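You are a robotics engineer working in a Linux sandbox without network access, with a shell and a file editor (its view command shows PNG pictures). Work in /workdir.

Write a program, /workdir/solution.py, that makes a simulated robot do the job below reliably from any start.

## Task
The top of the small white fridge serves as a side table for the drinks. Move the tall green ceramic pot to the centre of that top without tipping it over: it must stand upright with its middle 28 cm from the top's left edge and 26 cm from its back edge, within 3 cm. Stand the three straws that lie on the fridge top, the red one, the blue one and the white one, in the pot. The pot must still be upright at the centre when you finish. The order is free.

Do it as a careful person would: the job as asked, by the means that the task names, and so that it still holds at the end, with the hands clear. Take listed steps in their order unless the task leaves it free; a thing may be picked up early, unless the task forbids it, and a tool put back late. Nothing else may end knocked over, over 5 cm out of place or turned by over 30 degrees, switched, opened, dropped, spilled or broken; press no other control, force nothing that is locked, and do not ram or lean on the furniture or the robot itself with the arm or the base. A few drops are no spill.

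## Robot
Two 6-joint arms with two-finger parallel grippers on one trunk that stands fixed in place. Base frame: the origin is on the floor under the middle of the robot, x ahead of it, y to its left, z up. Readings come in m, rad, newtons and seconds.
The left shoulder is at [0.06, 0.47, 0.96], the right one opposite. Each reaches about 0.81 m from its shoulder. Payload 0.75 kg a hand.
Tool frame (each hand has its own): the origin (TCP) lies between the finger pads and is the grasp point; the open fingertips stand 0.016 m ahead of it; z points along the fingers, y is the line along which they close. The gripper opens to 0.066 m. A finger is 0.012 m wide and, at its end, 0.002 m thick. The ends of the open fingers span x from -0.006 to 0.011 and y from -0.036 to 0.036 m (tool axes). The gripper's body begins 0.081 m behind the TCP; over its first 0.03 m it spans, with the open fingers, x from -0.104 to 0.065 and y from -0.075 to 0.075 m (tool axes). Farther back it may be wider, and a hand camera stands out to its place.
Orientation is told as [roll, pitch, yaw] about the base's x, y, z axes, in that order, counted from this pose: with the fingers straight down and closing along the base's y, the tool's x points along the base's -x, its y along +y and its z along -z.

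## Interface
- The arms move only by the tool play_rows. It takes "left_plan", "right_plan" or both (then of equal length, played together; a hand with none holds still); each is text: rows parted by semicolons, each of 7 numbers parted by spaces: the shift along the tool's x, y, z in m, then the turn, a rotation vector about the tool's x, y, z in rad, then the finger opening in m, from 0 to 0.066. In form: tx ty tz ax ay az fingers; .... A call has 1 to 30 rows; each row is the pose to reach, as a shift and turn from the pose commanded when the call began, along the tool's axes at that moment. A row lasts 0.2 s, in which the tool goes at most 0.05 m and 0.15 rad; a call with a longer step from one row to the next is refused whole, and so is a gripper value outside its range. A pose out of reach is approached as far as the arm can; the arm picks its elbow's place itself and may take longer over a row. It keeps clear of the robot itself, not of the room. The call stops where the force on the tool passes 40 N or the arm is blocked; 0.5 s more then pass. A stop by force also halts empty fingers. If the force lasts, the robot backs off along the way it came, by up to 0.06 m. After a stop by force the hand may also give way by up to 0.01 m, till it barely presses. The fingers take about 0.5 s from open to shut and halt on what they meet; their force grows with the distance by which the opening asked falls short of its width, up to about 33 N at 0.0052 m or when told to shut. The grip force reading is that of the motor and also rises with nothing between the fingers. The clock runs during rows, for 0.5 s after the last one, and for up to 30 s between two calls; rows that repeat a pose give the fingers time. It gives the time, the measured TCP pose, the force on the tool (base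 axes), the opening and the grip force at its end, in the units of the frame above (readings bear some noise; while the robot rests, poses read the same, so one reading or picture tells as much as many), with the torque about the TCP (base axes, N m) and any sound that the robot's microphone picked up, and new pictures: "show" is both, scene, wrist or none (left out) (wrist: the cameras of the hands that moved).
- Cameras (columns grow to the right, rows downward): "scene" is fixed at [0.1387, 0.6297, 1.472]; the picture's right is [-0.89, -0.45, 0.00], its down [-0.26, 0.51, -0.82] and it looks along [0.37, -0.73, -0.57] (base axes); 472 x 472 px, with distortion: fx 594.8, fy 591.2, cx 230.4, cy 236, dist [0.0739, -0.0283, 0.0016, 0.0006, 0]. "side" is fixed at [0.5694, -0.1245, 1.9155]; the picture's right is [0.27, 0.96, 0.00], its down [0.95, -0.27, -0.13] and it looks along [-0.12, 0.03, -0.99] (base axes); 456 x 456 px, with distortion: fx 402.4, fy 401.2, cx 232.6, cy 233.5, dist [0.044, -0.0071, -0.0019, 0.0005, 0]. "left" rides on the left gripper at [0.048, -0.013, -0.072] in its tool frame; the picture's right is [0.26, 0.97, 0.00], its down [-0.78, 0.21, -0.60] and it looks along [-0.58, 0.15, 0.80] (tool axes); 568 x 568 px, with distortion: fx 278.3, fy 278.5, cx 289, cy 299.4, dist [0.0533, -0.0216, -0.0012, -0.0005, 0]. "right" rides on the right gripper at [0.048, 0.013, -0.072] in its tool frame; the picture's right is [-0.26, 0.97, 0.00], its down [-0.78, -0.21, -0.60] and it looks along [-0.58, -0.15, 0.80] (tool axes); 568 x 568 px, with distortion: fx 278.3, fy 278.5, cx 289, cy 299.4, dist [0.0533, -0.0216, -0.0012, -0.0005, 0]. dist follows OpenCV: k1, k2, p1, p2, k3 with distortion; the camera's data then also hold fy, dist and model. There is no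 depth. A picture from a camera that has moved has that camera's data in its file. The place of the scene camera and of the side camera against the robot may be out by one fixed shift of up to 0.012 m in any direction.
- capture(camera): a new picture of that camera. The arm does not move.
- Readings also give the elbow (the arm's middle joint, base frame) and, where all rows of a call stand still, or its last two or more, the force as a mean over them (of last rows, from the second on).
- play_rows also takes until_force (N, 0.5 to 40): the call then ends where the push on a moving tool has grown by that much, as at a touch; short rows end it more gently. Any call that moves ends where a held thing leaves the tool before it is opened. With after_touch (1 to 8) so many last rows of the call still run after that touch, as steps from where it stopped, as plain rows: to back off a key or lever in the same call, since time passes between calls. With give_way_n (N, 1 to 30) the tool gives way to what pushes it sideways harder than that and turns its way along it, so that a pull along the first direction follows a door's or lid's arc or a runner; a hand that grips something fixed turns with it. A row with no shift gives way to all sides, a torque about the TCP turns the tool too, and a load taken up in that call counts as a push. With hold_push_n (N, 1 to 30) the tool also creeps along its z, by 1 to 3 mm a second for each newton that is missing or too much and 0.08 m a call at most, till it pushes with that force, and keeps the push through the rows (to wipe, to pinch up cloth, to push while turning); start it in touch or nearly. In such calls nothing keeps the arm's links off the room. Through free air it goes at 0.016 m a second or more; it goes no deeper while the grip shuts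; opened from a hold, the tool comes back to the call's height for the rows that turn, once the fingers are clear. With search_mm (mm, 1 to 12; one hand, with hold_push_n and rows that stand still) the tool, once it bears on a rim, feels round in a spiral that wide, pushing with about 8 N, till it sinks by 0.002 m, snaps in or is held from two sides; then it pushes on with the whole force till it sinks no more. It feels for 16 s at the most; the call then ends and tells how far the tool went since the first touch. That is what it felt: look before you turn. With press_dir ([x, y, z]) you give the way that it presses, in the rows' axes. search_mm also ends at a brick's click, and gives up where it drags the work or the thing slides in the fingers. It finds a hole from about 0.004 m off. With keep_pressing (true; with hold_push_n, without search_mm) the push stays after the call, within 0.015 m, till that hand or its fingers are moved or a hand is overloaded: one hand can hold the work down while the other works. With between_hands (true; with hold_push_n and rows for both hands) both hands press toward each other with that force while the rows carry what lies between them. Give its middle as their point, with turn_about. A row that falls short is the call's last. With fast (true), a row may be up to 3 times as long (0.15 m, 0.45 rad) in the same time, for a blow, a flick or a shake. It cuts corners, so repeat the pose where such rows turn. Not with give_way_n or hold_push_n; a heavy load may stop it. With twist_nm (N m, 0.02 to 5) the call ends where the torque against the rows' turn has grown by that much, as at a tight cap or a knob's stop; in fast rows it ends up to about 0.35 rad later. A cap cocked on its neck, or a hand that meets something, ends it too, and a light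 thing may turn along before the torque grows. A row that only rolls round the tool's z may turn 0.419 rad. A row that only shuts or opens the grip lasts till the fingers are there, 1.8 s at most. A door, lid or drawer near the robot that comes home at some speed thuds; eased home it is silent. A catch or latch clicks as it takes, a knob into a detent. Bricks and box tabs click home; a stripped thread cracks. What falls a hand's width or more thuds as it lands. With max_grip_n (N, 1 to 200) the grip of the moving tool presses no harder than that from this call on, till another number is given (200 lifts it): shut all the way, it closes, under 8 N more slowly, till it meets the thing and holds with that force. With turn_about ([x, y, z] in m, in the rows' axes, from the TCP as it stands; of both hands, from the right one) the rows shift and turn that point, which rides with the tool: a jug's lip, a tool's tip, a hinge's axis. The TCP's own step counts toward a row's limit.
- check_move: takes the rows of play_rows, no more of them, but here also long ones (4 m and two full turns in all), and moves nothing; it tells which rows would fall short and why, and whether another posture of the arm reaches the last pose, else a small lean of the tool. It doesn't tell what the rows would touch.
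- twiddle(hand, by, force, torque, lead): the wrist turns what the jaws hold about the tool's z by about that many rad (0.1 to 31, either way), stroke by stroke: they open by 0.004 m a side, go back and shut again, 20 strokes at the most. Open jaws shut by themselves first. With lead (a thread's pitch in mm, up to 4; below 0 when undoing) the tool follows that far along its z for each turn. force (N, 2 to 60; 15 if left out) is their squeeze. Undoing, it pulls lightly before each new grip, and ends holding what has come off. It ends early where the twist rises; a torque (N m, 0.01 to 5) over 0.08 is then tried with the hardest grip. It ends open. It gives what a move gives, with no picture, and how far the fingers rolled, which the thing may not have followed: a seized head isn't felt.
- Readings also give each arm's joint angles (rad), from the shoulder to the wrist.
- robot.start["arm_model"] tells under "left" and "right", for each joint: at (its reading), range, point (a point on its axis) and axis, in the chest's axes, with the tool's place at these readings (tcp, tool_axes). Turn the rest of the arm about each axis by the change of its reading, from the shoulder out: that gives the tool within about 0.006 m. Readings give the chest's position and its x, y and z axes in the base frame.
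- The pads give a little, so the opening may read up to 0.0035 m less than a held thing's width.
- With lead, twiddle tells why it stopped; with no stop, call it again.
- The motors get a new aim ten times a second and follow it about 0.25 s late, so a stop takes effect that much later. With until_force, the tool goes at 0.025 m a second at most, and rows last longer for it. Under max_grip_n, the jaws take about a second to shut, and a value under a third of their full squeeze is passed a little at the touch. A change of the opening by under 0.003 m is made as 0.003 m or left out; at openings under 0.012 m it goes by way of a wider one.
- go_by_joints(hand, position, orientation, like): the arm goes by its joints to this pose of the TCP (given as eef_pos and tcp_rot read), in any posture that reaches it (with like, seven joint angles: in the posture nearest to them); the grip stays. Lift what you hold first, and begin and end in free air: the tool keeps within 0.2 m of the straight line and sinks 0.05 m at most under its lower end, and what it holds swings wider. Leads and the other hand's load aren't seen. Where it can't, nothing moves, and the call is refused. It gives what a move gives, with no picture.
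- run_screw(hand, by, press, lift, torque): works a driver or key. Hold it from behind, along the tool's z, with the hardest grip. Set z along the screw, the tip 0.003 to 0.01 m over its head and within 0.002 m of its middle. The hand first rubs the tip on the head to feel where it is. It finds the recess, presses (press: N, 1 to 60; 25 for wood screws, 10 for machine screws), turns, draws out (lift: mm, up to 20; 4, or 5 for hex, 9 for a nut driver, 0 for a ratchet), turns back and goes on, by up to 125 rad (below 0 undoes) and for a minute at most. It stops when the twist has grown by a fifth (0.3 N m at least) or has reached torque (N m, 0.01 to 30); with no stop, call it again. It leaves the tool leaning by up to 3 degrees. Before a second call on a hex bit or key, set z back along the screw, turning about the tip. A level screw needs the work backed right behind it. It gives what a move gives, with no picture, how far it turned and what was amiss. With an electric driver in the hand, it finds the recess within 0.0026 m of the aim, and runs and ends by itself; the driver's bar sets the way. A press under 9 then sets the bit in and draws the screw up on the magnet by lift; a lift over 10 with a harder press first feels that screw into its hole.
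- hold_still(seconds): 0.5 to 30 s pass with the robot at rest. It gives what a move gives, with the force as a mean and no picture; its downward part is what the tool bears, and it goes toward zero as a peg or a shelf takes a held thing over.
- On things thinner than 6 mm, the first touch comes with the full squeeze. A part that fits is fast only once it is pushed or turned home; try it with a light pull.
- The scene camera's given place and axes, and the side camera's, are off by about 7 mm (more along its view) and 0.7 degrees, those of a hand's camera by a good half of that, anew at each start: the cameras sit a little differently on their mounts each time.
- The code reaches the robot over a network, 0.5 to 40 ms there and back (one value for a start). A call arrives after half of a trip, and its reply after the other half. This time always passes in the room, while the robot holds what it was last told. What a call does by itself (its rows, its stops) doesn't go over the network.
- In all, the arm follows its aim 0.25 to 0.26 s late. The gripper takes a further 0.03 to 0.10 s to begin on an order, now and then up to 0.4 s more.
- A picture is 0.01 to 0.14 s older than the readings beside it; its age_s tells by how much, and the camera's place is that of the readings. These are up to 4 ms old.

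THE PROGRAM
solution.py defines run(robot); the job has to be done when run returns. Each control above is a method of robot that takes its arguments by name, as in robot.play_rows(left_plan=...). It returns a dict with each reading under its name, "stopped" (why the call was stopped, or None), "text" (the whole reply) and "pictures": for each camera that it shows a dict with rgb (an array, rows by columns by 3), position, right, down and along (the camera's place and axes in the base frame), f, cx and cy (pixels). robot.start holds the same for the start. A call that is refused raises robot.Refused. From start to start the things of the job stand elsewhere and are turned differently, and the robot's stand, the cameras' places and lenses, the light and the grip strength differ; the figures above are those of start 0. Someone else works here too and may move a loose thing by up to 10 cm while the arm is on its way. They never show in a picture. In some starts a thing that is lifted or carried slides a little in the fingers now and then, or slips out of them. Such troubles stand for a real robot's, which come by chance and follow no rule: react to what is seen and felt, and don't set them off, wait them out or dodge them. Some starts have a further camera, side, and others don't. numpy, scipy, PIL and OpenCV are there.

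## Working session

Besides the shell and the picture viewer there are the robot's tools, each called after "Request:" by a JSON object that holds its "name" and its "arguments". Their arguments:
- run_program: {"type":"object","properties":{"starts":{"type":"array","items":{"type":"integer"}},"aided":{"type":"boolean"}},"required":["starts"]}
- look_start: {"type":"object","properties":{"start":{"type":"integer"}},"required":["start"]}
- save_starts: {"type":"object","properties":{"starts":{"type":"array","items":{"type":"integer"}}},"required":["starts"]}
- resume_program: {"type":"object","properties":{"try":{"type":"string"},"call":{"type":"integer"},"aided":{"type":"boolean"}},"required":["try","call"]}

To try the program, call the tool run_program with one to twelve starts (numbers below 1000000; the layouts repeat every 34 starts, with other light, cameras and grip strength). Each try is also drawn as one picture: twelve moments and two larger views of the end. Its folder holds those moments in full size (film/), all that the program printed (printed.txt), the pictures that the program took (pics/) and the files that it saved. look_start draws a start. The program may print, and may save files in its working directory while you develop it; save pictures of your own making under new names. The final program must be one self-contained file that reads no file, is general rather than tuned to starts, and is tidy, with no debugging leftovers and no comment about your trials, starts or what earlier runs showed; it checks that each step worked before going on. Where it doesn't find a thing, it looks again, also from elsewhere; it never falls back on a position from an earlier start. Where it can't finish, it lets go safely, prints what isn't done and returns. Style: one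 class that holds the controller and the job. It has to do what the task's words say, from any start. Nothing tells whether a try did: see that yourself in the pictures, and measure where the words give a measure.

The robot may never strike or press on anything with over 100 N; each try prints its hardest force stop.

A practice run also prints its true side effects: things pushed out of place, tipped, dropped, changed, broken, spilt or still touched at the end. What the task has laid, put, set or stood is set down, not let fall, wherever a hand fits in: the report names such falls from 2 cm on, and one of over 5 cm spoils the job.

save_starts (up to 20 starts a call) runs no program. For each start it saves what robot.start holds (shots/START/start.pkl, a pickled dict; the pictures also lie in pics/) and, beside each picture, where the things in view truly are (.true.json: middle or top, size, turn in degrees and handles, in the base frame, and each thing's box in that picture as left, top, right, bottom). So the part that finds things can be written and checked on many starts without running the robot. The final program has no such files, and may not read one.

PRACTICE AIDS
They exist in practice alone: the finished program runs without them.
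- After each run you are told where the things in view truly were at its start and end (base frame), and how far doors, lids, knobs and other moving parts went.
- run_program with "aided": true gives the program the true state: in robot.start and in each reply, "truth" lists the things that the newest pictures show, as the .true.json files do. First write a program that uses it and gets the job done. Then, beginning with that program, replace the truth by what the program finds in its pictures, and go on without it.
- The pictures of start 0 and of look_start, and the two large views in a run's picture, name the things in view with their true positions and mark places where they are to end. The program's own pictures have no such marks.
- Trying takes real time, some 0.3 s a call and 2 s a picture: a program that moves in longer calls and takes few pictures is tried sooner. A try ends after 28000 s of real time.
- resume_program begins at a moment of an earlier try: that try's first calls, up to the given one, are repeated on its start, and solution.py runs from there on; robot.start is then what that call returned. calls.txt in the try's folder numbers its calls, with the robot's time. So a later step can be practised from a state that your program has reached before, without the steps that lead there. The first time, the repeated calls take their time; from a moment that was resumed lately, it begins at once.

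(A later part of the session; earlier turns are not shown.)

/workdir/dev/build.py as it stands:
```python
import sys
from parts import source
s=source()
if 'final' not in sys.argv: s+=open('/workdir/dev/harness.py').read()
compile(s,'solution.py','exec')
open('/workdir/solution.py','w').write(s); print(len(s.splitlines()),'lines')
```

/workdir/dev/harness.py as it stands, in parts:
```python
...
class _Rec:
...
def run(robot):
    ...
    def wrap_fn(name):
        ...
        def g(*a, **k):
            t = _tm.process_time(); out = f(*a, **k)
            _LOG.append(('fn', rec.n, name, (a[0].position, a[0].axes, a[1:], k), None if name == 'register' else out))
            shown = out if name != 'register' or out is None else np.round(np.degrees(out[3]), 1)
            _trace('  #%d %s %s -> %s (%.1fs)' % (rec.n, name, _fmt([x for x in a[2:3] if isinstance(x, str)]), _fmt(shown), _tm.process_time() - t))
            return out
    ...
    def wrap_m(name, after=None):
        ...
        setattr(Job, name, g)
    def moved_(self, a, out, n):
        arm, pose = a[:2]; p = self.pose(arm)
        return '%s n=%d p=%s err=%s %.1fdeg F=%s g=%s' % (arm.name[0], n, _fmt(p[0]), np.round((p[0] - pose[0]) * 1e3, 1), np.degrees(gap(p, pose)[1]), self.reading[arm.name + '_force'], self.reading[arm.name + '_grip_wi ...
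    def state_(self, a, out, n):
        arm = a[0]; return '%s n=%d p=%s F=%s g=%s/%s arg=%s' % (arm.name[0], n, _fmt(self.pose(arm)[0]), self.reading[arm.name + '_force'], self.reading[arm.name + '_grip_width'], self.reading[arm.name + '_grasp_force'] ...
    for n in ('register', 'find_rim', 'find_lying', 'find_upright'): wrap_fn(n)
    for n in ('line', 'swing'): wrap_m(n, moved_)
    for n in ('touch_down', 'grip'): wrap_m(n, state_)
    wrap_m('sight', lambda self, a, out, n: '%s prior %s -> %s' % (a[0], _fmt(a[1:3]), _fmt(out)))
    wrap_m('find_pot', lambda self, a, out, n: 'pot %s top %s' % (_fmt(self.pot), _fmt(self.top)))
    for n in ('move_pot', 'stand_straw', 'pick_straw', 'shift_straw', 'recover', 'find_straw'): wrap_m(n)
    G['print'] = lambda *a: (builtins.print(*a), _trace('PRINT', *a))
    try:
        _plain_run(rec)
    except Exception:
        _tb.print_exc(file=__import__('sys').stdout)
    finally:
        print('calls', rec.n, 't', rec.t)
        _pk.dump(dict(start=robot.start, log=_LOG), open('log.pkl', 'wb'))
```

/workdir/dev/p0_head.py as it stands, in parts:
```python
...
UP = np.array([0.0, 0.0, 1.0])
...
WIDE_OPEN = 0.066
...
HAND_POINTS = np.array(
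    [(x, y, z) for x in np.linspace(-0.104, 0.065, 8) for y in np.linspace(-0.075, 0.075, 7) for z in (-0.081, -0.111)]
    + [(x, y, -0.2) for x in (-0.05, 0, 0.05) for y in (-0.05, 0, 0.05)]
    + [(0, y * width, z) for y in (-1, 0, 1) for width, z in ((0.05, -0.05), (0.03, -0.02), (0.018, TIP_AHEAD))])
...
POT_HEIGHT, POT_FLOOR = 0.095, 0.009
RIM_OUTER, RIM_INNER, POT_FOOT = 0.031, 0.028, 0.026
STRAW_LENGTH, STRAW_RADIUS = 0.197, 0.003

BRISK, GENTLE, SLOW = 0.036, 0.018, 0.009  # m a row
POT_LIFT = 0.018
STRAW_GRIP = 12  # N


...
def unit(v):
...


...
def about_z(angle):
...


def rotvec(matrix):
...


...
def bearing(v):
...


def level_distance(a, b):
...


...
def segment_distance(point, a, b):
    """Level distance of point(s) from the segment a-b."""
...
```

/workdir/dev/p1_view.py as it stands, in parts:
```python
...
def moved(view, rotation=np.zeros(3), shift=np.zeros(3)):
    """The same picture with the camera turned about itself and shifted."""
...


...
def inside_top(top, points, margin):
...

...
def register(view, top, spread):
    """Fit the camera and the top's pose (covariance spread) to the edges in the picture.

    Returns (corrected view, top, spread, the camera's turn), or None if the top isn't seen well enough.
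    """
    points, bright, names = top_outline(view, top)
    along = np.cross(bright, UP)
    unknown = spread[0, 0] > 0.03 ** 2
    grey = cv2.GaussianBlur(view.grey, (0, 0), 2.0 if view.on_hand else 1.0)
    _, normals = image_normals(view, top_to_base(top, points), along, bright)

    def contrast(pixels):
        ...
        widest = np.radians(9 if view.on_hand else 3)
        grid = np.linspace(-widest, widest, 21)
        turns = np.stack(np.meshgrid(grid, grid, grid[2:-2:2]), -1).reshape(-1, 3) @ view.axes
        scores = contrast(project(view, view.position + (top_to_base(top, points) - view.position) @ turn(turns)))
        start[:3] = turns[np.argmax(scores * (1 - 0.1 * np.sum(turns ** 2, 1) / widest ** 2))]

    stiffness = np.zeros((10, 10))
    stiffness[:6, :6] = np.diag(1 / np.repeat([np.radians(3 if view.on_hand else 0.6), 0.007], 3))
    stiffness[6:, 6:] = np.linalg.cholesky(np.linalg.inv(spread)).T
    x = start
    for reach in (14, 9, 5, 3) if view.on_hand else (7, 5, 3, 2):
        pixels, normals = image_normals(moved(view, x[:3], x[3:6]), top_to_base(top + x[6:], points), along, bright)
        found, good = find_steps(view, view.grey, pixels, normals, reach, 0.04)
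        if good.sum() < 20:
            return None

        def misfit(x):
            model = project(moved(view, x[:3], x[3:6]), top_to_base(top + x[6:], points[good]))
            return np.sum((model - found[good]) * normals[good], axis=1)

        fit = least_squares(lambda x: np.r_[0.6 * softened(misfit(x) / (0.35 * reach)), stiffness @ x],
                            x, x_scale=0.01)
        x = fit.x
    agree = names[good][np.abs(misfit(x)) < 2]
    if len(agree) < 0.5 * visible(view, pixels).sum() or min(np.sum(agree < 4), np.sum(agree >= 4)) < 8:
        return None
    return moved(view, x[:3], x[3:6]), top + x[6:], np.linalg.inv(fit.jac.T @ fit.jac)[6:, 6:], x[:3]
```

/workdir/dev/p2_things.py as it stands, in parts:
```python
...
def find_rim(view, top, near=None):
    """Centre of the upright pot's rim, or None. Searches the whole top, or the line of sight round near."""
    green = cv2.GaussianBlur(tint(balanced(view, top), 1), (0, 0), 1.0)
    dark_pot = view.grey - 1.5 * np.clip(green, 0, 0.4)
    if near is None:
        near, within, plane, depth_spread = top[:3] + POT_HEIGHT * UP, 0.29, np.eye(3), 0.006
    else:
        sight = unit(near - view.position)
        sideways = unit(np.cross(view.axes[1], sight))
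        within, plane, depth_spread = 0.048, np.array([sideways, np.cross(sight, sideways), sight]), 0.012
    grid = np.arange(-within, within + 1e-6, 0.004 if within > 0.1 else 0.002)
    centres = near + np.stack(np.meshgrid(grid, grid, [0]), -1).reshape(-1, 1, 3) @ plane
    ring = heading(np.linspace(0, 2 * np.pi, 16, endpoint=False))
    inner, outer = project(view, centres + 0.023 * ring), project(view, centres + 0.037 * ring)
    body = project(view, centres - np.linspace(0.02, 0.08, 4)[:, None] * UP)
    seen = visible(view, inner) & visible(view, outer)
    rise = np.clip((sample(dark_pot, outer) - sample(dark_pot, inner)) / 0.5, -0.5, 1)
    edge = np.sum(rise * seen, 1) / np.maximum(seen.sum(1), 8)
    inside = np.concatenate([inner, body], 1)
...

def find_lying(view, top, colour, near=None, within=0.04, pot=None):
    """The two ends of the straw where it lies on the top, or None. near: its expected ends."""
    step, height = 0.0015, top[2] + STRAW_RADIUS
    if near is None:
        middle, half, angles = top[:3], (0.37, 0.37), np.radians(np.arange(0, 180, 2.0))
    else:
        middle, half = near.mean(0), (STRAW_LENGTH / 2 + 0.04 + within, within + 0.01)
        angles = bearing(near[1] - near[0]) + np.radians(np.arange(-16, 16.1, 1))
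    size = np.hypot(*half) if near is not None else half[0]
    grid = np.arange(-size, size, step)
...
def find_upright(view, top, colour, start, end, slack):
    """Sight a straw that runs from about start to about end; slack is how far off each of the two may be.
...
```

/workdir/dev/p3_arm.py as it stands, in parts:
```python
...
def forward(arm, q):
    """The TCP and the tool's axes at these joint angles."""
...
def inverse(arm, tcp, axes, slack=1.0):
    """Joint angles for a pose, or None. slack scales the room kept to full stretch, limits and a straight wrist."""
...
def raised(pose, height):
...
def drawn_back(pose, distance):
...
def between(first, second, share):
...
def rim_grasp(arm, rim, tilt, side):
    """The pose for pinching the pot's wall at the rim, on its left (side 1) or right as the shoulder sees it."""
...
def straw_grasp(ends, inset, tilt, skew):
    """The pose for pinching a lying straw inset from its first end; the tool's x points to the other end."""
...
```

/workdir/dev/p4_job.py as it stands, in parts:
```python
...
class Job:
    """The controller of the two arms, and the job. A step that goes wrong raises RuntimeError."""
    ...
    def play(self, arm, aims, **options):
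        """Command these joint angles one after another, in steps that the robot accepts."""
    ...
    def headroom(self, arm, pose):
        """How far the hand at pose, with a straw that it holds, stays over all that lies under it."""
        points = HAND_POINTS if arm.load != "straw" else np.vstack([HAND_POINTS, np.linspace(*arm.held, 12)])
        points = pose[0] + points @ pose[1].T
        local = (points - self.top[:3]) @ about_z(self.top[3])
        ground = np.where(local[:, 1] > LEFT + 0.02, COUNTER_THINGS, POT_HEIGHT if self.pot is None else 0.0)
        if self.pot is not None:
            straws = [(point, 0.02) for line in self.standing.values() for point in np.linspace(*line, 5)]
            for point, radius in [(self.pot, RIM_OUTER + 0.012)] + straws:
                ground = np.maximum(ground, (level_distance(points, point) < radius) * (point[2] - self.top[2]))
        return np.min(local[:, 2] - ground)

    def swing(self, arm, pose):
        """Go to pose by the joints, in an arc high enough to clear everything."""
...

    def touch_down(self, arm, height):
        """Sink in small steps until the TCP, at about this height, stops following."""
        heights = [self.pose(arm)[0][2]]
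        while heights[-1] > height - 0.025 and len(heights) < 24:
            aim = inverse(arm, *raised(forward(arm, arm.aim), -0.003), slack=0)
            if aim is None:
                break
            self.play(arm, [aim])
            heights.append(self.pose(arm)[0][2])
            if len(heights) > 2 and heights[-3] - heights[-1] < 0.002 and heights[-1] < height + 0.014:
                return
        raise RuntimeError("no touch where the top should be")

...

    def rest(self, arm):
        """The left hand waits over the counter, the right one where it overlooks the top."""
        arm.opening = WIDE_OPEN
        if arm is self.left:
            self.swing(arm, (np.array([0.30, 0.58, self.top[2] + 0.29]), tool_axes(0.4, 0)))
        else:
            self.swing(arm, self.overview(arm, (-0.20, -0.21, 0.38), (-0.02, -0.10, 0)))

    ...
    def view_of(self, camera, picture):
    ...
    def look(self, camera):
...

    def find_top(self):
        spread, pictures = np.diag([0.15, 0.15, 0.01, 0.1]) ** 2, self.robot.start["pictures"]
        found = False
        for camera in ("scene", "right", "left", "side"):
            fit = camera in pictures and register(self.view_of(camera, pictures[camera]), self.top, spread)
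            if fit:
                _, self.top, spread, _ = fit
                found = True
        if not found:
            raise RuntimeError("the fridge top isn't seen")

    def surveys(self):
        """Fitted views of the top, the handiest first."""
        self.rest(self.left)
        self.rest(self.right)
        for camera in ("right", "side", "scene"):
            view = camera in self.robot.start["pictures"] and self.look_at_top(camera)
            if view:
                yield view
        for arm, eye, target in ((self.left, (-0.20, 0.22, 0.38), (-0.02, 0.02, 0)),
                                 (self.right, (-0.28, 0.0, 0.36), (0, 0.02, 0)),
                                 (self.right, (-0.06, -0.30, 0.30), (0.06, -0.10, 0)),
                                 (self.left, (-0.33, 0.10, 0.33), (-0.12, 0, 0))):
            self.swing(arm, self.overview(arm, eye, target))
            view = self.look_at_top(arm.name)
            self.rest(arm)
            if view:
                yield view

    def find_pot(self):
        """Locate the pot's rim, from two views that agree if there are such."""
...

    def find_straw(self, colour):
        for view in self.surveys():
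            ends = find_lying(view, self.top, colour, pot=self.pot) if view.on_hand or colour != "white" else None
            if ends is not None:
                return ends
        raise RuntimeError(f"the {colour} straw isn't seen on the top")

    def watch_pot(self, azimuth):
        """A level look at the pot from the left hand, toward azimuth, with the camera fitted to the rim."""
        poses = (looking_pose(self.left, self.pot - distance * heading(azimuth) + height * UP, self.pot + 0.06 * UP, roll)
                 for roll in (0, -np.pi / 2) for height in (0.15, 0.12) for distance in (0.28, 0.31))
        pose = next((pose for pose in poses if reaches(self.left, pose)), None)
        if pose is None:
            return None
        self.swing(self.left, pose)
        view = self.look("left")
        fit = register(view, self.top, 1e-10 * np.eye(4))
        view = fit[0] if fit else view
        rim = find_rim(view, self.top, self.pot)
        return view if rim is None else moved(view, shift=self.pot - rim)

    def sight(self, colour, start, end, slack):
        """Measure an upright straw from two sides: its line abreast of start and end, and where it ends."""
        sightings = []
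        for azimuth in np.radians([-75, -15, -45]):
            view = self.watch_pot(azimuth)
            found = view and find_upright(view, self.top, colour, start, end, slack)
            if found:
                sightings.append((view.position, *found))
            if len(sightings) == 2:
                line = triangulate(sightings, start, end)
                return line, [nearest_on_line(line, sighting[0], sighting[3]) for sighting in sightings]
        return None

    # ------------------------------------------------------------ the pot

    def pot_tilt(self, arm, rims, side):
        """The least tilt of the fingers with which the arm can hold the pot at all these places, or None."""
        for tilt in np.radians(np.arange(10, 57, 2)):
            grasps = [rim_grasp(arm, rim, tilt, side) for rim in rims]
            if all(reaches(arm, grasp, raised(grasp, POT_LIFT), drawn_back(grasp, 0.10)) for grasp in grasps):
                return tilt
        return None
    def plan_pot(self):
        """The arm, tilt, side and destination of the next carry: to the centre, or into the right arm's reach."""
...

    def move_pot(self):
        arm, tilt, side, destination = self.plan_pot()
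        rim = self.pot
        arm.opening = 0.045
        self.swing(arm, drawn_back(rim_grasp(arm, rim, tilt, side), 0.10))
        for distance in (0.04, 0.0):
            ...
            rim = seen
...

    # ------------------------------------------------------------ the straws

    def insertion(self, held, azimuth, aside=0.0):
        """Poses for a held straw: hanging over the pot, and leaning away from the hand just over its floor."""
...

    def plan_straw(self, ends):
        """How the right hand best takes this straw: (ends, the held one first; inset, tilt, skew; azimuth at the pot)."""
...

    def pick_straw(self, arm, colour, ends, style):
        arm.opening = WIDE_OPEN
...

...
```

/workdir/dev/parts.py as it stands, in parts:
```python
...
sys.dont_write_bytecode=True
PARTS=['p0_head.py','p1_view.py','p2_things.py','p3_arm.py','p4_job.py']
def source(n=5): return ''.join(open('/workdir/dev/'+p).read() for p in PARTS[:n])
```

```bash
cd /workdir; ls runs/006_start2 runs/006_start2/film; cat dev/pics.py; cat dev/common.py
```

```text
runs/006_start2:
calls.txt
film
film.png
log.pkl
pics
printed.txt
solution.py

runs/006_start2/film:
00_0s.png
01_17s.png
02_38s.png
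03_56s.png
04_79s.png
05_101s.png
06_126s.png
07_149s.png
08_176s.png
09_209s.png
10_249s.png
11_281s.png
import sys,pickle
from common import *
run=sys.argv[1]; ns=[int(a) for a in sys.argv[2].split(',')]
D=pickle.load(open(f'/workdir/runs/{run}/log.pkl','rb'))
ims=[];lab=[]
for e in D['log']:
    if e[0]=='call' and e[1] in ns:
        for c,p in e[4].get('pictures',{}).items():
            im=p['rgb'].astype(float); im=255*(im/max(np.percentile(im,99.5),1))**0.7
            ims.append(np.clip(im,0,255).astype(np.uint8)); lab.append(f'{e[1]} {c}')
cols=int(sys.argv[3]) if len(sys.argv)>3 else 3
montage(ims,'o.png',min(cols,len(ims)),int(sys.argv[4]) if len(sys.argv)>4 else 480,labels=lab)
import pickle,numpy as np,json,glob,os
def load(i):
    s=pickle.load(open(f'/workdir/shots/{i}/start.pkl','rb'))
    th={}
    for f in glob.glob(f'/workdir/shots/{i}/pics/*.true.json'):
        for t in json.load(open(f))['things']:
            th[(t['name'],tuple(t.get('centre',t.get('top'))))]=t
    T={'straws':[]}
    for t in th.values():
        if t['name']=='fridge top': T['top']=np.array(t['top']); T['topyaw']=t['yaw']
        elif t['name']=='straw cup' and 'centre' in t: T['cup']=np.array(t['centre'])
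        elif t['name']=='straw': T['straws'].append(np.array(t['centre']))
    T['straws'].sort(key=lambda p:-p[1])
    return s,T
import cv2
def project(p,P):
    P=np.asarray(P,float); d=P-p['position']
    x=d@p['right']; y=d@p['down']; z=d@p['along']; z=np.where(z>1e-4,z,1e-4); x=x/z; y=y/z
    k1,k2,p1,p2,k3=p.get('dist',np.zeros(5)); r2=np.minimum(x*x+y*y,3); g=1+k1*r2+k2*r2*r2+k3*r2**3
    xd=x*g+2*p1*x*y+p2*(r2+2*x*x); yd=y*g+p1*(r2+2*y*y)+2*p2*x*y
    return np.stack([p['f']*xd+p['cx'],p.get('fy',p['f'])*yd+p['cy']],-1)
def rect(p,z,x0,x1,y0,y1,res):
    xs=np.arange(x1,x0,-res); ys=np.arange(y1,y0,-res)
    X,Y=np.meshgrid(xs,ys,indexing='ij'); uv=project(p,np.stack([X,Y,np.full_like(X,z)],-1)).astype(np.float32)
    return cv2.remap(p['rgb'],uv[...,0],uv[...,1],cv2.INTER_LINEAR)
def montage(ims,out,cols,sz=None,gain=1.0,labels=None):
    o=[]
    for k,im in enumerate(ims):
        im=im[:,:,::-1].copy()
        if sz: im=cv2.resize(im,(sz,sz),interpolation=cv2.INTER_AREA)
        im=np.clip(im*gain,0,255).astype(np.uint8)
        if labels: cv2.putText(im,str(labels[k]),(5,18),0,0.55,(0,255,255),1)
        o.append(im)
    while len(o)%cols: o.append(np.zeros_like(o[0]))
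    cv2.imwrite(out,np.vstack([np.hstack(o[k:k+cols]) for k in range(0,len(o),cols)]))
from scipy.spatial.transform import Rotation as Rot
from scipy.optimize import least_squares
from scipy import ndimage as ndi
def adjust(p,x):
    q=dict(p); R=Rot.from_rotvec(x[:3]).as_matrix()
    for k in('right','down','along'): q[k]=R@p[k]
    q['position']=p['position']+x[3:6]; return q
def rays(p,uv):
    uv=np.asarray(uv,float).reshape(-1,1,2)
    K=np.array([[p['f'],0,p['cx']],[0,p.get('fy',p['f']),p['cy']],[0,0,1]])
    n=cv2.undistortPoints(uv,K,np.asarray(p.get('dist',np.zeros(5)),float)).reshape(-1,2)
    d=n[:,:1]*p['right']+n[:,1:]*p['down']+p['along']; return d/np.linalg.norm(d,axis=1,keepdims=True)
def onplane(p,uv,z):
    d=rays(p,uv); return p['position']+d*((z-p['position'][2])/d[:,2])[:,None]
```

View /workdir/runs/006_start2/film.png

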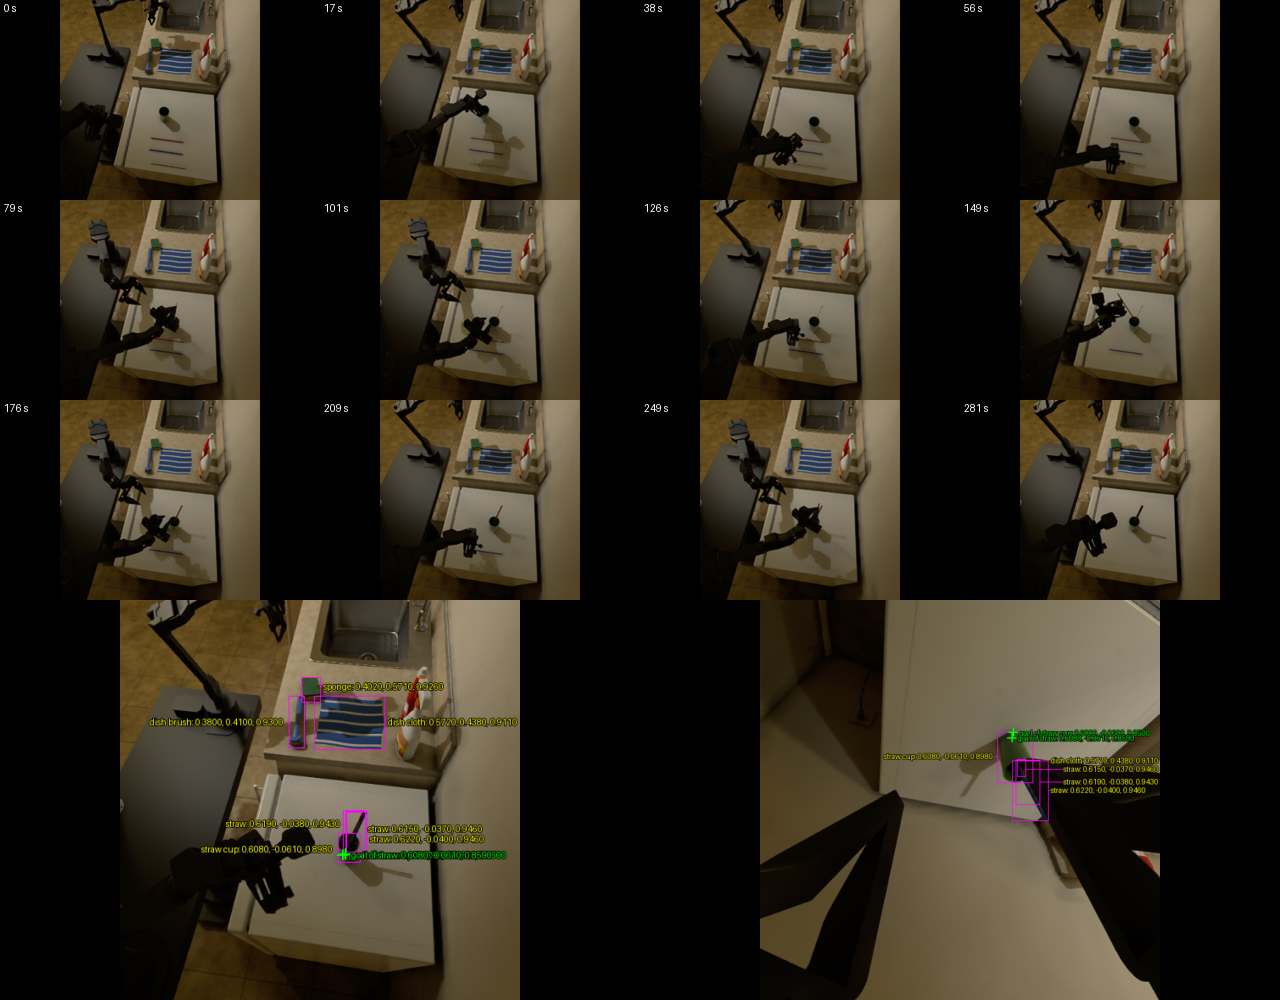

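```bash
cd /workdir/dev; cp p4_job.py p4_v1.txt
python3 - <<'E'
import re
h=open('p0_head.py').read()
h=h.replace("STRAW_GRIP = 12  # N\n","GRIP_STIFFNESS = 6300  # N of squeeze per m by which the fingers' aim lies inside their opening\nPINCH_LEAST, PINCH_MOST = 0.0050, 0.00545  # aims between which a straw is held but not flattened\n")
h=h.replace("STRAW_LENGTH, STRAW_RADIUS = 0.197, 0.003\n","STRAW_LENGTH, STRAW_RADIUS = 0.197, 0.003\nCOLOURS = (\"white\", \"red\", \"blue\")\n")
open('p0_head.py','w').write(h)
t=open('p2_things.py').read()
t=t.replace('''def find_lying(view, top, colour, near=None, within=0.04, pot=None):
    """The two ends of the straw where it lies on the top, or None. near: its expected ends."""''','''def find_lying(view, top, colour, uprights, near=None, within=0.04):
    """The two ends of the straw where it lies on the top, or None.

    uprights: pairs of points along things that hide the top; near: the straw's expected ends.
    """''')
t=t.replace('''    if near is None:
        seen &= inside_top(top, places, 0.003)
    if pot is not None:
        foot = pot - POT_HEIGHT * UP
        behind = view.position + (pot - view.position) * (height - view.position[2]) / (pot[2] - view.position[2])
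        seen &= segment_distance(places, foot, behind) > 0.045
''','''    seen &= inside_top(top, places, 0.003 if near is None else -0.015)
    for points in uprights:
        sights = points - view.position
        behind = view.position + sights * (height - view.position[2]) / np.minimum(sights[:, 2:], -0.01)
        seen &= segment_distance(places, *behind) > 0.045
''')
open('p2_things.py','w').write(t)
j=open('p4_job.py').read()
a=j.index('    def touch_down'); b=j.index('    def rest(')
j=j[:a]+'''    def touch_down(self, arm, pose, fine):
        """From over pose, sink in steps until the TCP stops following; near pose they are fine (m)."""
        self.line(arm, raised(pose, 0.011), SLOW)
        heights, step = [self.pose(arm)[0][2]], 0.003
        while heights[-1] > pose[0][2] - 0.02 and len(heights) < 30:
            if heights[-1] < pose[0][2] + 0.005:
                step = fine
            aim = inverse(arm, *raised(forward(arm, arm.aim), -step), slack=0)
            if aim is None:
                break
            self.play(arm, [aim])
            heights.append(self.pose(arm)[0][2])
            if len(heights) > 3 and heights[-4] - heights[-1] < 0.6 * step:
                return
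        raise RuntimeError("no touch where the top should be")

    def grip(self, arm, opening):
        """Ask for an opening; returns the opening and the squeeze reached."""
        arm.opening = opening
        self.play(arm, [arm.aim])
        return self.reading[arm.name + "_grip_width"], self.reading[arm.name + "_grasp_force"]

    def let_go(self, arm):
        self.grip(arm, max(arm.opening, 0.03))
        arm.load = None
        ways = (drawn_back(raised(self.pose(arm), up), back) for up, back in ((0.02, 0.08), (0, 0.08), (0.04, 0.03)))
        self.line(arm, next((way for way in ways if inverse(arm, *way, slack=0) is not None), self.pose(arm)))

'''+j[b:]
a=j.index('    def find_top'); b=j.index('    def surveys')
j=j[:a]+'''    def find_top(self):
        """Locate the fridge top in the first pictures, else in new ones with the hands out of the way."""
        spread, pictures = np.diag([0.15, 0.15, 0.004, 0.1]) ** 2, self.robot.start["pictures"]
        cameras = [camera for camera in ("scene", "right", "left", "side") if camera in pictures]
        views = [self.view_of(camera, pictures[camera]) for camera in cameras]
        for _ in range(2):
            for view in views:
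                fit = register(view, self.top, spread)
                if fit:
                    _, self.top, spread = fit
            if spread[0, 0] < 0.03 ** 2:
                return
            self.rest(self.left)
            self.rest(self.right)
            views = [self.look(camera) for camera in cameras]
        raise RuntimeError("the fridge top isn't seen")

'''+j[b:]
a=j.index('    def find_straw'); b=j.index('    def watch_pot')
j=j[:a]+'''    def uprights(self):
        return [np.array([self.pot - POT_HEIGHT * UP, self.pot]), *self.standing.values()]

    def find_straw(self, colour):
        """The ends of the straw if it lies on the top, else None."""
        for view in self.surveys():
            ends = find_lying(view, self.top, colour, self.uprights()) if view.on_hand or colour != "white" else None
            if ends is not None:
                return ends
        return None

'''+j[b:]
j=j.replace('''        rim = find_rim(view, self.top, self.pot)
        return view if rim is None else moved(view, shift=self.pot - rim)
''','''        rim = find_rim(view, self.top, self.pot)
        if rim is None:
            return None
        if fit and np.linalg.norm(rim - self.pot) > 0.028:
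            raise RuntimeError("the pot isn't where it was")
        return moved(view, shift=self.pot - rim)
''')
a=j.index('    # ------------------------------------------------------------ the pot')
j=j[:a]+'''    def sees_held(self, arm, colour):
        """Whether the hand's own camera shows the straw standing out from the fingers."""
        tcp, axes = self.pose(arm)
        along = unit(arm.held[1] - arm.held[0])
        pinched = arm.held[0] - along * arm.held[0, 0] / along[0]
        start, end = tcp + (pinched + np.outer([0.015, 0.06], along)) @ axes.T
        return find_upright(self.look(arm.name), self.top, colour, start, end, (0.004, 0.008)) is not None

    def confirm_standing(self, colour):
        """Look for the straw rising out of the pot's mouth, and note its line."""
        found = self.sight(colour, self.pot, self.pot + 0.085 * UP, (0.03, 0.085))
        if found and level_distance(found[0][0], self.pot) < RIM_OUTER + 0.008:
            self.standing[colour] = found[0]
        return colour in self.standing

'''+j[a:]
a=j.index('    def move_pot'); b=j.index('    # ------------------------------------------------------------ the straws')
j=j[:a]+'''    def holds_pot(self, arm):
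        return 0.002 < self.reading[arm.name + "_grip_width"] < 0.009

    def move_pot(self):
        arm, tilt, side, destination = self.plan_pot()
        rim = self.pot
        arm.opening = 0.045
        self.swing(arm, drawn_back(rim_grasp(arm, rim, tilt, side), 0.10))
        for distance in (0.04, 0.0):
            seen = find_rim(self.look(arm.name), self.top, rim)
            if seen is None or np.linalg.norm(seen - rim) > (0.035 if distance else 0.015):
                raise RuntimeError("the pot isn't where it was")
            rim = seen
            self.line(arm, drawn_back(rim_grasp(arm, rim, tilt, side), distance), within=0.004)
        self.grip(arm, 0.0)
        if not self.holds_pot(arm):
            raise RuntimeError("the fingers missed the pot's wall")
        tcp, axes = arm.taken = self.pose(arm)
        arm.load = "pot"
        swivel = about_z(bearing(destination - arm.shoulder) - bearing(rim - arm.shoulder))
        placed = rim + destination - self.pot + swivel @ (tcp - rim), swivel @ axes
        for pose in (arm.taken, placed):
            self.line(arm, raised(pose, POT_LIFT), SLOW, within=0.005)
            if not self.holds_pot(arm):
                raise RuntimeError("the pot slipped from the fingers")
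        self.touch_down(arm, placed, 0.002)
        self.pot = destination
        self.let_go(arm)

'''+j[b:]
a=j.index('    def pick_straw')
j=j[:a]+'''    def pinch(self, arm):
        """Close on a straw by ever narrower tries, until one holds it lightly.

        The fingers land up to 1 mm off the opening asked, and a straw bears only a light squeeze.
        """
        narrowest = 0.014
        for _ in range(80):
            if self.grip(arm, 0.014)[0] < 0.012:
                continue
            least = PINCH_LEAST + 0.6 * max(narrowest - 0.0062, 0)
            width, squeeze = self.grip(arm, least + 0.001)
            if squeeze >= 0.7 and width - squeeze / GRIP_STIFFNESS <= PINCH_MOST:
                return
            narrowest = min(narrowest, width)
        raise RuntimeError("the fingers find no hold on the straw")

    def reach_straw(self, arm, colour, ends, style):
        """Set the open fingertips on the top, evenly on both sides of the straw; returns its ends."""
        def look_again(within):
            seen = find_lying(self.look(arm.name), self.top, colour, self.uprights(), ends, within)
            if seen is None:
                raise RuntimeError(f"the {colour} straw isn't where it was")
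            return seen, straw_grasp(seen, *style)

        arm.opening = WIDE_OPEN
        self.swing(arm, drawn_back(straw_grasp(ends, *style), 0.10))
        ends, grasp = look_again(0.04)
        arm.opening = 0.045
        self.line(arm, raised(grasp, 0.035), within=0.004)
        ends, grasp = look_again(0.02)
        arm.opening = 0.03
        for _ in range(3):
            self.line(arm, raised(grasp, 0.023), within=0.003)
            self.touch_down(arm, grasp, 0.001)
            ends, grasp = look_again(0.015)
            tcp, axes = self.pose(arm)
            if abs((grasp[0] - tcp) @ axes[:, 1]) < 0.005 and abs(grasp[1][:, 0] @ axes[:, 1]) < 0.06:
                break
            self.line(arm, raised((tcp, axes), 0.023))
        else:
            raise RuntimeError(f"the fingers don't settle round the {colour} straw")
        return ends - [0, 0, grasp[0][2] - tcp[2]]

    def pick_straw(self, arm, colour, ends, style):
        ends = self.reach_straw(arm, colour, ends, style)
        self.pinch(arm)
        tcp, axes = arm.taken = self.pose(arm)
        arm.load, arm.held = colour, (ends - tcp) @ axes * [1, 0, 1]
        self.line(arm, drawn_back(raised(arm.taken, 0.03), 0.07))
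        if not self.sees_held(arm, colour):
            raise RuntimeError(f"the {colour} straw didn't come up with the fingers")

    def lay_straw(self, arm, pose):
        self.swing(arm, drawn_back(raised(pose, 0.03), 0.07))
        self.line(arm, raised(pose, 0.023), within=0.004)
        self.touch_down(arm, pose, 0.001)
        self.let_go(arm)

    def aim_straw(self, arm, colour, azimuth, aside):
        """Bring the held straw over the pot's mouth, until a new measure of it agrees."""
        self.swing(arm, self.insertion(arm.held, azimuth, aside)[0])
        for _ in range(4):
            self.line(arm, self.insertion(arm.held, azimuth, aside)[0], within=0.003)
            tcp, axes = self.pose(arm)
            upper, tip = tcp + arm.held @ axes.T
            found = self.sight(colour, tip + 0.13 * unit(upper - tip), tip, (0.025, 0.06))
            if not found:
                raise RuntimeError(f"the {colour} straw isn't seen hanging from the hand")
            line, tips = found
            seen = min(tips, key=lambda point: np.linalg.norm(point - tip))
            arm.held = (np.array([seen + STRAW_LENGTH * unit(line[0] - line[1]), seen]) - tcp) @ axes
            if level_distance(seen, tip) < 0.006:
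                return
        raise RuntimeError(f"the {colour} straw doesn't hang still over the pot")

    def stand_straw(self, colour):
        arm, ends = self.right, self.find_straw(colour)
        if ends is None:
            if not self.confirm_standing(colour):
                raise RuntimeError(f"the {colour} straw is seen neither on the top nor in the pot")
            return
        ends, style, azimuth = self.plan_straw(ends)
        self.pick_straw(arm, colour, ends, style)
        aside = (0.0, 0.012, -0.012)[len(self.standing)]
        self.aim_straw(arm, colour, azimuth, aside)
        hover, inside = self.insertion(arm.held, azimuth, aside)
        for pose in (hover, between(hover, inside, 0.4), inside):
            self.line(arm, pose, SLOW, within=0.003)
        self.let_go(arm)
        if not self.confirm_standing(colour):
            raise RuntimeError(f"the {colour} straw isn't seen in the pot")

    # ------------------------------------------------------------ the whole

    def recover(self, arm):
        """Set down what the hand still holds, open it and draw it clear."""
        if arm.load == "pot" and self.holds_pot(arm):
            tcp, axes = self.pose(arm)
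            self.touch_down(arm, (np.r_[tcp[:2], arm.taken[0][2]], axes), 0.002)
        elif arm.load in COLOURS and self.sees_held(arm, arm.load):
            return self.lay_straw(arm, arm.taken)
        if arm.load or self.headroom(arm, self.pose(arm)) < 0.05:
            self.let_go(arm)

    def pot_centred(self):
        limit = 0.022 if self.standing else 0.013
        return self.pot is not None and level_distance(self.pot, self.top[:3]) < limit

    def run(self):
        failures = dict.fromkeys(("pot", *COLOURS), 0)
        self.find_top()
        for _ in range(24):
            part = "pot"
            try:
                self.find_pot()
                lying = [colour for colour in COLOURS if colour not in self.standing and failures[colour] < 4]
                if not self.pot_centred():
                    self.move_pot()
                elif lying:
                    part = min(lying, key=failures.get)
                    self.stand_straw(part)
                else:
                    break
            except (RuntimeError, self.robot.Refused) as trouble:
                print("Trouble:", trouble)
                failures[part] += 1
                for arm in (self.right, self.left):
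                    try:
                        self.recover(arm)
                    except (RuntimeError, self.robot.Refused) as trouble:
                        print("Trouble:", trouble)
                if failures["pot"] >= 6:
                    break
        undone = [f"the {colour} straw isn't in the pot" for colour in COLOURS if colour not in self.standing]
        undone += [] if self.pot_centred() else ["the pot isn't at the centre"]
        print("Not done: " + "; ".join(undone) if undone else "Done.")


def run(robot):
    Job(robot).run()
'''
j=j.replace('''points = HAND_POINTS if arm.load != "straw" else np.vstack([HAND_POINTS, np.linspace(*arm.held, 12)])''','''points = np.vstack([HAND_POINTS, np.linspace(*arm.held, 12)]) if arm.load in COLOURS else HAND_POINTS''')
open('p4_job.py','w').write(j)
v=open('p1_view.py').read()
v=v.replace("Returns (corrected view, top, spread, the camera's turn)","Returns (corrected view, top, spread)").replace("[6:, 6:], x[:3]\n","[6:, 6:]\n")
open('p1_view.py','w').write(v)
h=open('harness.py').read()
h=h.replace("np.round(np.degrees(out[3]), 1)","np.round(np.degrees(rotvec(out[0].axes.T @ a[0].axes)), 1)")
h=h.replace("for n in ('touch_down', 'grip'): wrap_m(n, state_)","for n in ('touch_down', 'pinch', 'let_go'): wrap_m(n, state_)\n    wrap_m('sees_held', lambda self, a, out, n: '%s -> %s' % (a[1], out))")
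h=h.replace("'recover', 'find_straw')","'recover', 'find_straw', 'lay_straw', 'aim_straw', 'confirm_standing')")
open('harness.py','w').write(h)
E
python3 -B build.py
```

```text
1112 lines
```

Request:
{"name": "run_program", "arguments": {"starts": [0,3,5,12]}}

```text
start 0: the program ran to its end; ended at 765 s after 677 calls; force stops 0; side effects: none; picture: runs/019_start0/film.png
truly, at the start (base frame, m): straw cup middle [0.397, 0.086, 0.898], turned -170.0 degrees; fridge top top [0.6, -0.06, 0.85], turned -90.0 degrees; straw middle [0.578, -0.15, 0.853], turned -90.0 degrees; straw cup top [0.397, 0.086, 0.859], turned -170.0 degrees; straw middle [0.578, -0.22, 0.853], turned -90.0 degrees; straw middle [0.598, -0.29, 0.853], turned -90.0 degrees; dish brush middle [0.38, 0.41, 0.93], turned -85.0 degrees
truly, at the end (base frame, m): straw cup middle [0.604, -0.065, 0.898], turned 163.0 degrees; fridge top top [0.6, -0.06, 0.85], turned -90.0 degrees; straw middle [0.615, -0.041, 0.946], turned -162.0 degrees; straw cup top [0.604, -0.065, 0.859], turned 163.0 degrees; straw middle [0.624, -0.049, 0.946], turned -105.0 degrees; straw middle [0.62, -0.045, 0.945], turned 155.0 degrees; sponge middle [0.402, 0.571, 0.926]; dish brush middle [0.38, 0.41, 0.93], turned -85.0 degrees; dish cloth middle [0.572, 0.438, 0.911], its own corners [[0.445, 0.556, 0.913], [0.452, 0.319, 0.911], [0.692, 0.325, 0.911], [0.684, 0.562, 0.911]], 100% lying open
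Trouble: the fingers find no hold on the straw
Done.
calls 677 t 765.0

start 3: the program ran to its end; ended at 439 s after 348 calls; force stops 0; side effects: none; picture: runs/019_start3/film.png
truly, at the start (base frame, m): straw cup middle [0.46, -0.035, 0.898], turned -178.0 degrees; fridge top top [0.6, -0.06, 0.85], turned -90.0 degrees; straw middle [0.578, -0.15, 0.853], turned -90.0 degrees; straw cup top [0.46, -0.035, 0.859], turned -178.0 degrees; straw middle [0.578, -0.22, 0.853], turned -90.0 degrees; straw middle [0.598, -0.29, 0.853], turned -90.0 degrees; sponge middle [0.402, 0.571, 0.926]; dish brush middle [0.38, 0.41, 0.93], turned -85.0 degrees; dish cloth middle [0.572, 0.438, 0.911], its own corners [[0.444, 0.556, 0.913], [0.452, 0.319, 0.911], [0.692, 0.325, 0.911], [0.684, 0.562, 0.911]], 100% lying open; dish soap middle [0.78, 0.48, 1.022], turned -98.0 degrees
truly, at the end (base frame, m): straw cup middle [0.601, -0.066, 0.898], turned 162.0 degrees; fridge top top [0.6, -0.06, 0.85], turned -90.0 degrees; straw middle [0.608, -0.042, 0.946], turned 137.0 degrees; straw cup top [0.601, -0.066, 0.859], turned 162.0 degrees; straw middle [0.618, -0.049, 0.946], turned 116.0 degrees; straw middle [0.614, -0.045, 0.945], turned 140.0 degrees; sponge middle [0.402, 0.571, 0.926]; dish brush middle [0.38, 0.41, 0.93], turned -85.0 degrees; dish cloth middle [0.572, 0.438, 0.911], its own corners [[0.444, 0.556, 0.913], [0.452, 0.319, 0.911], [0.692, 0.325, 0.911], [0.684, 0.562, 0.911]], 100% lying open
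truly, parts that move: spray bottle trigger turns from 0 (shut) to 20 (open) degrees: -0 at the start, -0 to -0 on the way, -0 at the end
Done.
calls 348 t 438.5

start 5: the program ran to its end; ended at 430 s after 288 calls; force stops 1, the hardest at 40 N; side effects: none; picture: runs/019_start5/film.png
truly, at the start (base frame, m): straw cup middle [0.592, 0.115, 0.898], turned -171.0 degrees; fridge top top [0.6, -0.06, 0.85], turned -90.0 degrees; straw middle [0.578, -0.15, 0.853], turned -90.0 degrees; straw cup top [0.592, 0.115, 0.859], turned -171.0 degrees; straw middle [0.578, -0.22, 0.853], turned -90.0 degrees; straw middle [0.598, -0.29, 0.853], turned -90.0 degrees; sponge middle [0.402, 0.571, 0.926]; dish brush middle [0.38, 0.41, 0.93], turned -85.0 degrees; dish cloth middle [0.572, 0.438, 0.911], its own corners [[0.444, 0.556, 0.913], [0.452, 0.319, 0.911], [0.692, 0.325, 0.911], [0.684, 0.562, 0.911]], 100% lying open
truly, at the end (base frame, m): straw cup middle [0.598, -0.053, 0.898], turned 122.0 degrees; fridge top top [0.6, -0.06, 0.85], turned -90.0 degrees; straw middle [0.605, -0.028, 0.945], turned 162.0 degrees; straw cup top [0.598, -0.053, 0.859], turned 122.0 degrees; straw middle [0.616, -0.034, 0.946], turned 157.0 degrees; straw middle [0.611, -0.031, 0.945], turned 166.0 degrees; dish brush middle [0.38, 0.41, 0.93], turned -85.0 degrees; dish cloth middle [0.572, 0.438, 0.911], its own corners [[0.444, 0.556, 0.913], [0.452, 0.319, 0.911], [0.692, 0.325, 0.911], [0.684, 0.562, 0.911]], 100% lying open
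truly, parts that move: spray bottle trigger turns from 0 (shut) to 20 (open) degrees: -0 at the start, -0 to -0 on the way, -0 at the end
Trouble: the pot isn't where it was
Trouble: the right arm was stopped: stopped in row 2 (right hand): the force on the tool passed its limit at 40 N (the readings are from after the stop); the commanded pose is now the measured one
Done.
calls 288 t 429.3

start 12: the program ran to its end; ended at 676 s after 577 calls; force stops 0; side effects: none; picture: runs/019_start12/film.png
truly, at the start (base frame, m): straw cup middle [0.411, -0.034, 0.898], turned -81.0 degrees; fridge top top [0.6, -0.16, 0.85], turned -90.0 degrees; straw middle [0.578, -0.25, 0.853], turned -90.0 degrees; straw cup top [0.411, -0.034, 0.859], turned -81.0 degrees; straw middle [0.578, -0.32, 0.853], turned -90.0 degrees; straw middle [0.598, -0.39, 0.853], turned -90.0 degrees; dish brush middle [0.38, 0.31, 0.93], turned -85.0 degrees
truly, at the end (base frame, m): straw cup middle [0.594, -0.164, 0.898], turned -119.0 degrees; fridge top top [0.6, -0.16, 0.85], turned -90.0 degrees; straw middle [0.613, -0.147, 0.945], turned 137.0 degrees; straw cup top [0.594, -0.164, 0.859], turned -119.0 degrees; straw middle [0.608, -0.142, 0.945], turned 133.0 degrees; straw middle [0.598, -0.39, 0.853], turned -90.0 degrees; sponge middle [0.402, 0.471, 0.926]; dish brush middle [0.38, 0.31, 0.93], turned -85.0 degrees; dish cloth middle [0.572, 0.338, 0.911], its own corners [[0.444, 0.456, 0.913], [0.452, 0.219, 0.911], [0.692, 0.225, 0.911], [0.684, 0.462, 0.911]], 100% lying open
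truly, parts that move: spray bottle trigger turns from 0 (shut) to 20 (open) degrees: -0 at the start, -0 to -0 on the way, -0 at the end
Trouble: the white straw isn't where it was
Trouble: the fingers find no hold on the straw
Trouble: the white straw isn't where it was
Trouble: the fingers find no hold on the straw
Not done: the white straw isn't in the pot
calls 577 t 675.7
```

```bash
cd /workdir/dev; grep -v register ../runs/019_start12/trace.txt | cut -c1-190 | sed -n 1,60p
```

```text
  #2 swing l n=2 p=[0.2987,0.5843,1.1382] err=[-1.3  4.3 -2.8] 1.5deg F=[12.6, 3.9, 9.7] g=0.0659
  #3 swing r n=1 p=[0.4669,-0.3516,1.1773] err=[3.8 0.7 1.2] 0.5deg F=[-15.6, -4.5, -12.3] g=0.0659
  #4 find_rim () -> [0.3999,-0.1145,0.9458] (0.2s)
  #5 find_rim () -> [0.4084,-0.0399,0.9463] (0.1s)
  #6 find_rim () -> [0.4088,-0.0369,0.9466] (0.2s)
  #6 find_pot pot [0.4086,-0.0384,0.946] top [0.5987,-0.1664,0.851,0.0013]
#6 t=11 move_pot ()
  #7 swing r n=1 p=[0.3654,-0.0477,1.0325] err=[ 1.9 -0.4 -2.9] 1.0deg F=[3.0, 1.7, 6.3] g=0.0451
  #8 find_rim () -> [0.4094,-0.0407,0.9551] (0.1s)
  #9 line r n=1 p=[0.3769,-0.0333,0.9888] err=[-0.3  0.2  0.7] 0.9deg F=[0.5, 2.0, 6.0] g=0.0451
  #10 find_rim () -> [0.4052,-0.0403,0.9555] (0.1s)
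  #11 line r n=1 p=[0.3829,-0.0234,0.9508] err=[ 1.3 -0.8 -0.1] 0.2deg F=[1.1, 2.8, 6.6] g=0.0451
  #14 line r n=2 p=[0.3846,-0.0218,0.9633] err=[ 0.4  1.9 -4.2] 0.2deg F=[3.5, 5.7, -6.8] g=0.0035
  #16 line r n=2 p=[0.5841,-0.1459,0.9668] err=[ 2.1 -0.9 -0.7] 0.3deg F=[-25.8, -15.3, -8.2] g=0.0035
  #17 line r n=1 p=[0.5827,-0.1463,0.9611] err=[ 0.7 -1.3  0.6] 0.4deg F=[27.0, 16.2, 3.1] g=0.0035
  #22 touch_down r n=6 p=[0.5816,-0.1456,0.9533] F=[26.1, 15.8, 4.5] g=0.0035/32.7 arg=(([0.582,-0.145,0.9495],),0.0020)
  #24 line r n=1 p=[0.5578,-0.1599,1.0493] err=[ 0.6 -0.4  4.1] 0.6deg F=[-0.7, -0.7, -8.0] g=0.0304
  #24 let_go r n=2 p=[0.5578,-0.1599,1.0493] F=[-0.7, -0.7, -8.0] g=0.0304/0.0 arg=()
  #25 swing l n=1 p=[0.2996,0.585,1.1375] err=[-0.4  5.  -3.5] 1.6deg F=[-10.1, -4.4, -10.2] g=0.0659
  #26 swing r n=1 p=[0.4578,-0.3488,1.1766] err=[-5.3  3.5  0.5] 1.3deg F=[17.4, 5.2, 10.6] g=0.0659
  #27 find_rim () -> [0.5899,-0.1654,0.9464] (0.2s)
  #28 find_rim () -> [0.5896,-0.1678,0.946] (0.2s)
  #28 find_pot pot [0.5897,-0.1666,0.946] top [0.5987,-0.1664,0.851,0.0013]
#28 t=42 stand_straw (white)
#28 t=42 find_straw (white)
  #29 swing l n=1 p=[0.2986,0.5802,1.1424] err=[-1.4  0.2  1.4] 0.4deg F=[3.0, 2.3, -5.7] g=0.0659
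  #30 swing r n=1 p=[0.4561,-0.3512,1.1783] err=[-7.   1.1  2.2] 0.7deg F=[-16.2, -2.6, -14.7] g=0.0659
  #31 find_lying (white) -> [[0.4962,-0.3894,0.854],[0.6932,-0.3894,0.854]] (2.5s)
#31 t=45 pick_straw (right,white,[[0.4962,-0.3894,0.854],[0.6932,-0.3894,0.854]],(0.0400,0.1745,0.0000))
  #33 swing r n=2 p=[0.5229,-0.3891,0.9662] err=[ 6.3  0.3 -0.1] 1.4deg F=[3.7, 1.5, 6.2] g=0.0659
  #34 find_lying (white) -> [[0.4159,-0.4333,0.854],[0.6129,-0.4367,0.854]] (0.1s)
  #35 line r n=1 p=[0.454,-0.4329,0.9029] err=[0.3 1.  0. ] 0.5deg F=[15.6, 1.1, -1.6] g=0.0451
  #36 find_lying (white) -> [[0.3982,-0.4384,0.854],[0.5951,-0.4453,0.854]] (0.1s)
  #37 line r n=1 p=[0.4357,-0.4376,0.8917] err=[-0.2  2.1  0.8] 0.4deg F=[13.9, 1.9, -1.8] g=0.0301
  #38 line r n=1 p=[0.4354,-0.4404,0.8796] err=[-0.5 -0.7  0.7] 0.3deg F=[2.3, 1.2, 6.8] g=0.0301
  #48 touch_down r n=11 p=[0.4363,-0.4406,0.8653] F=[-0.1, -0.6, 14.4] g=0.0298/0.1 arg=(([0.4359,-0.4397,0.8679],),0.0010)
  #49 find_lying (white) -> None (0.1s)
PRINT Trouble: the white straw isn't where it was
#49 t=68 recover (right)
  #51 line r n=1 p=[0.4232,-0.4413,0.968] err=[ 1.  -1.4  4. ] 0.3deg F=[1.1, -0.3, -8.5] g=0.0301
  #51 let_go r n=2 p=[0.4232,-0.4413,0.968] F=[1.1, -0.3, -8.5] g=0.0301/0.0 arg=()
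#51 t=71 recover (left)
  #53 swing r n=2 p=[0.4637,-0.3516,1.1731] err=[ 0.6  0.7 -3. ] 0.5deg F=[-11.7, -5.0, -10.0] g=0.0659
  #54 find_rim () -> [0.5905,-0.1653,0.9459] (0.2s)
  #55 find_rim () -> [0.5896,-0.1678,0.946] (0.1s)
  #55 find_pot pot [0.59,-0.1665,0.946] top [0.5987,-0.1664,0.851,0.0013]
#55 t=79 stand_straw (red)
#55 t=79 find_straw (red)
  #56 find_lying (red) -> [[0.4737,-0.2514,0.854],[0.6707,-0.2514,0.854]] (1.9s)
#56 t=79 pick_straw (right,red,[[0.4737,-0.2514,0.854],[0.6707,-0.2514,0.854]],(0.0400,0.1745,0.0000))
  #58 swing r n=2 p=[0.4948,-0.2535,0.9646] err=[ 0.7 -2.1 -1.7] 0.9deg F=[2.5, 1.1, 6.1] g=0.0659
  #59 find_lying (red) -> [[0.4677,-0.2534,0.854],[0.6647,-0.2534,0.854]] (0.1s)
  #60 line r n=1 p=[0.5056,-0.2549,0.9031] err=[ 0.1 -1.5  0.2] 0.3deg F=[2.0, 1.5, 5.4] g=0.0451
  #61 find_lying (red) -> [[0.4652,-0.2489,0.854],[0.6622,-0.2489,0.854]] (0.0s)
  #62 line r n=1 p=[0.5038,-0.2491,0.8919] err=[ 0.8 -0.2  1. ] 0.2deg F=[2.1, 1.1, 5.7] g=0.0301
  #63 line r n=1 p=[0.503,-0.2486,0.8799] err=[0.  0.3 1. ] 0.4deg F=[2.7, 1.1, 4.6] g=0.0301
  #73 touch_down r n=11 p=[0.5031,-0.2479,0.8661] F=[-2.6, -1.8, 11.1] g=0.0301/0.6 arg=(([0.503,-0.2489,0.8679],),0.0010)
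  #74 find_lying (red) -> [[0.4632,-0.2469,0.854],[0.6602,-0.2469,0.854]] (0.0s)
  #88 pinch r n=14 p=[0.5043,-0.2524,0.8661] F=[-1.7, -1.4, -1.9] g=0.0054/1.3 arg=()
  #89 line r n=1 p=[0.4923,-0.2512,0.9611] err=[ 0.4  0.8 -3.9] 0.6deg F=[0.6, -1.4, -9.1] g=0.0054
```

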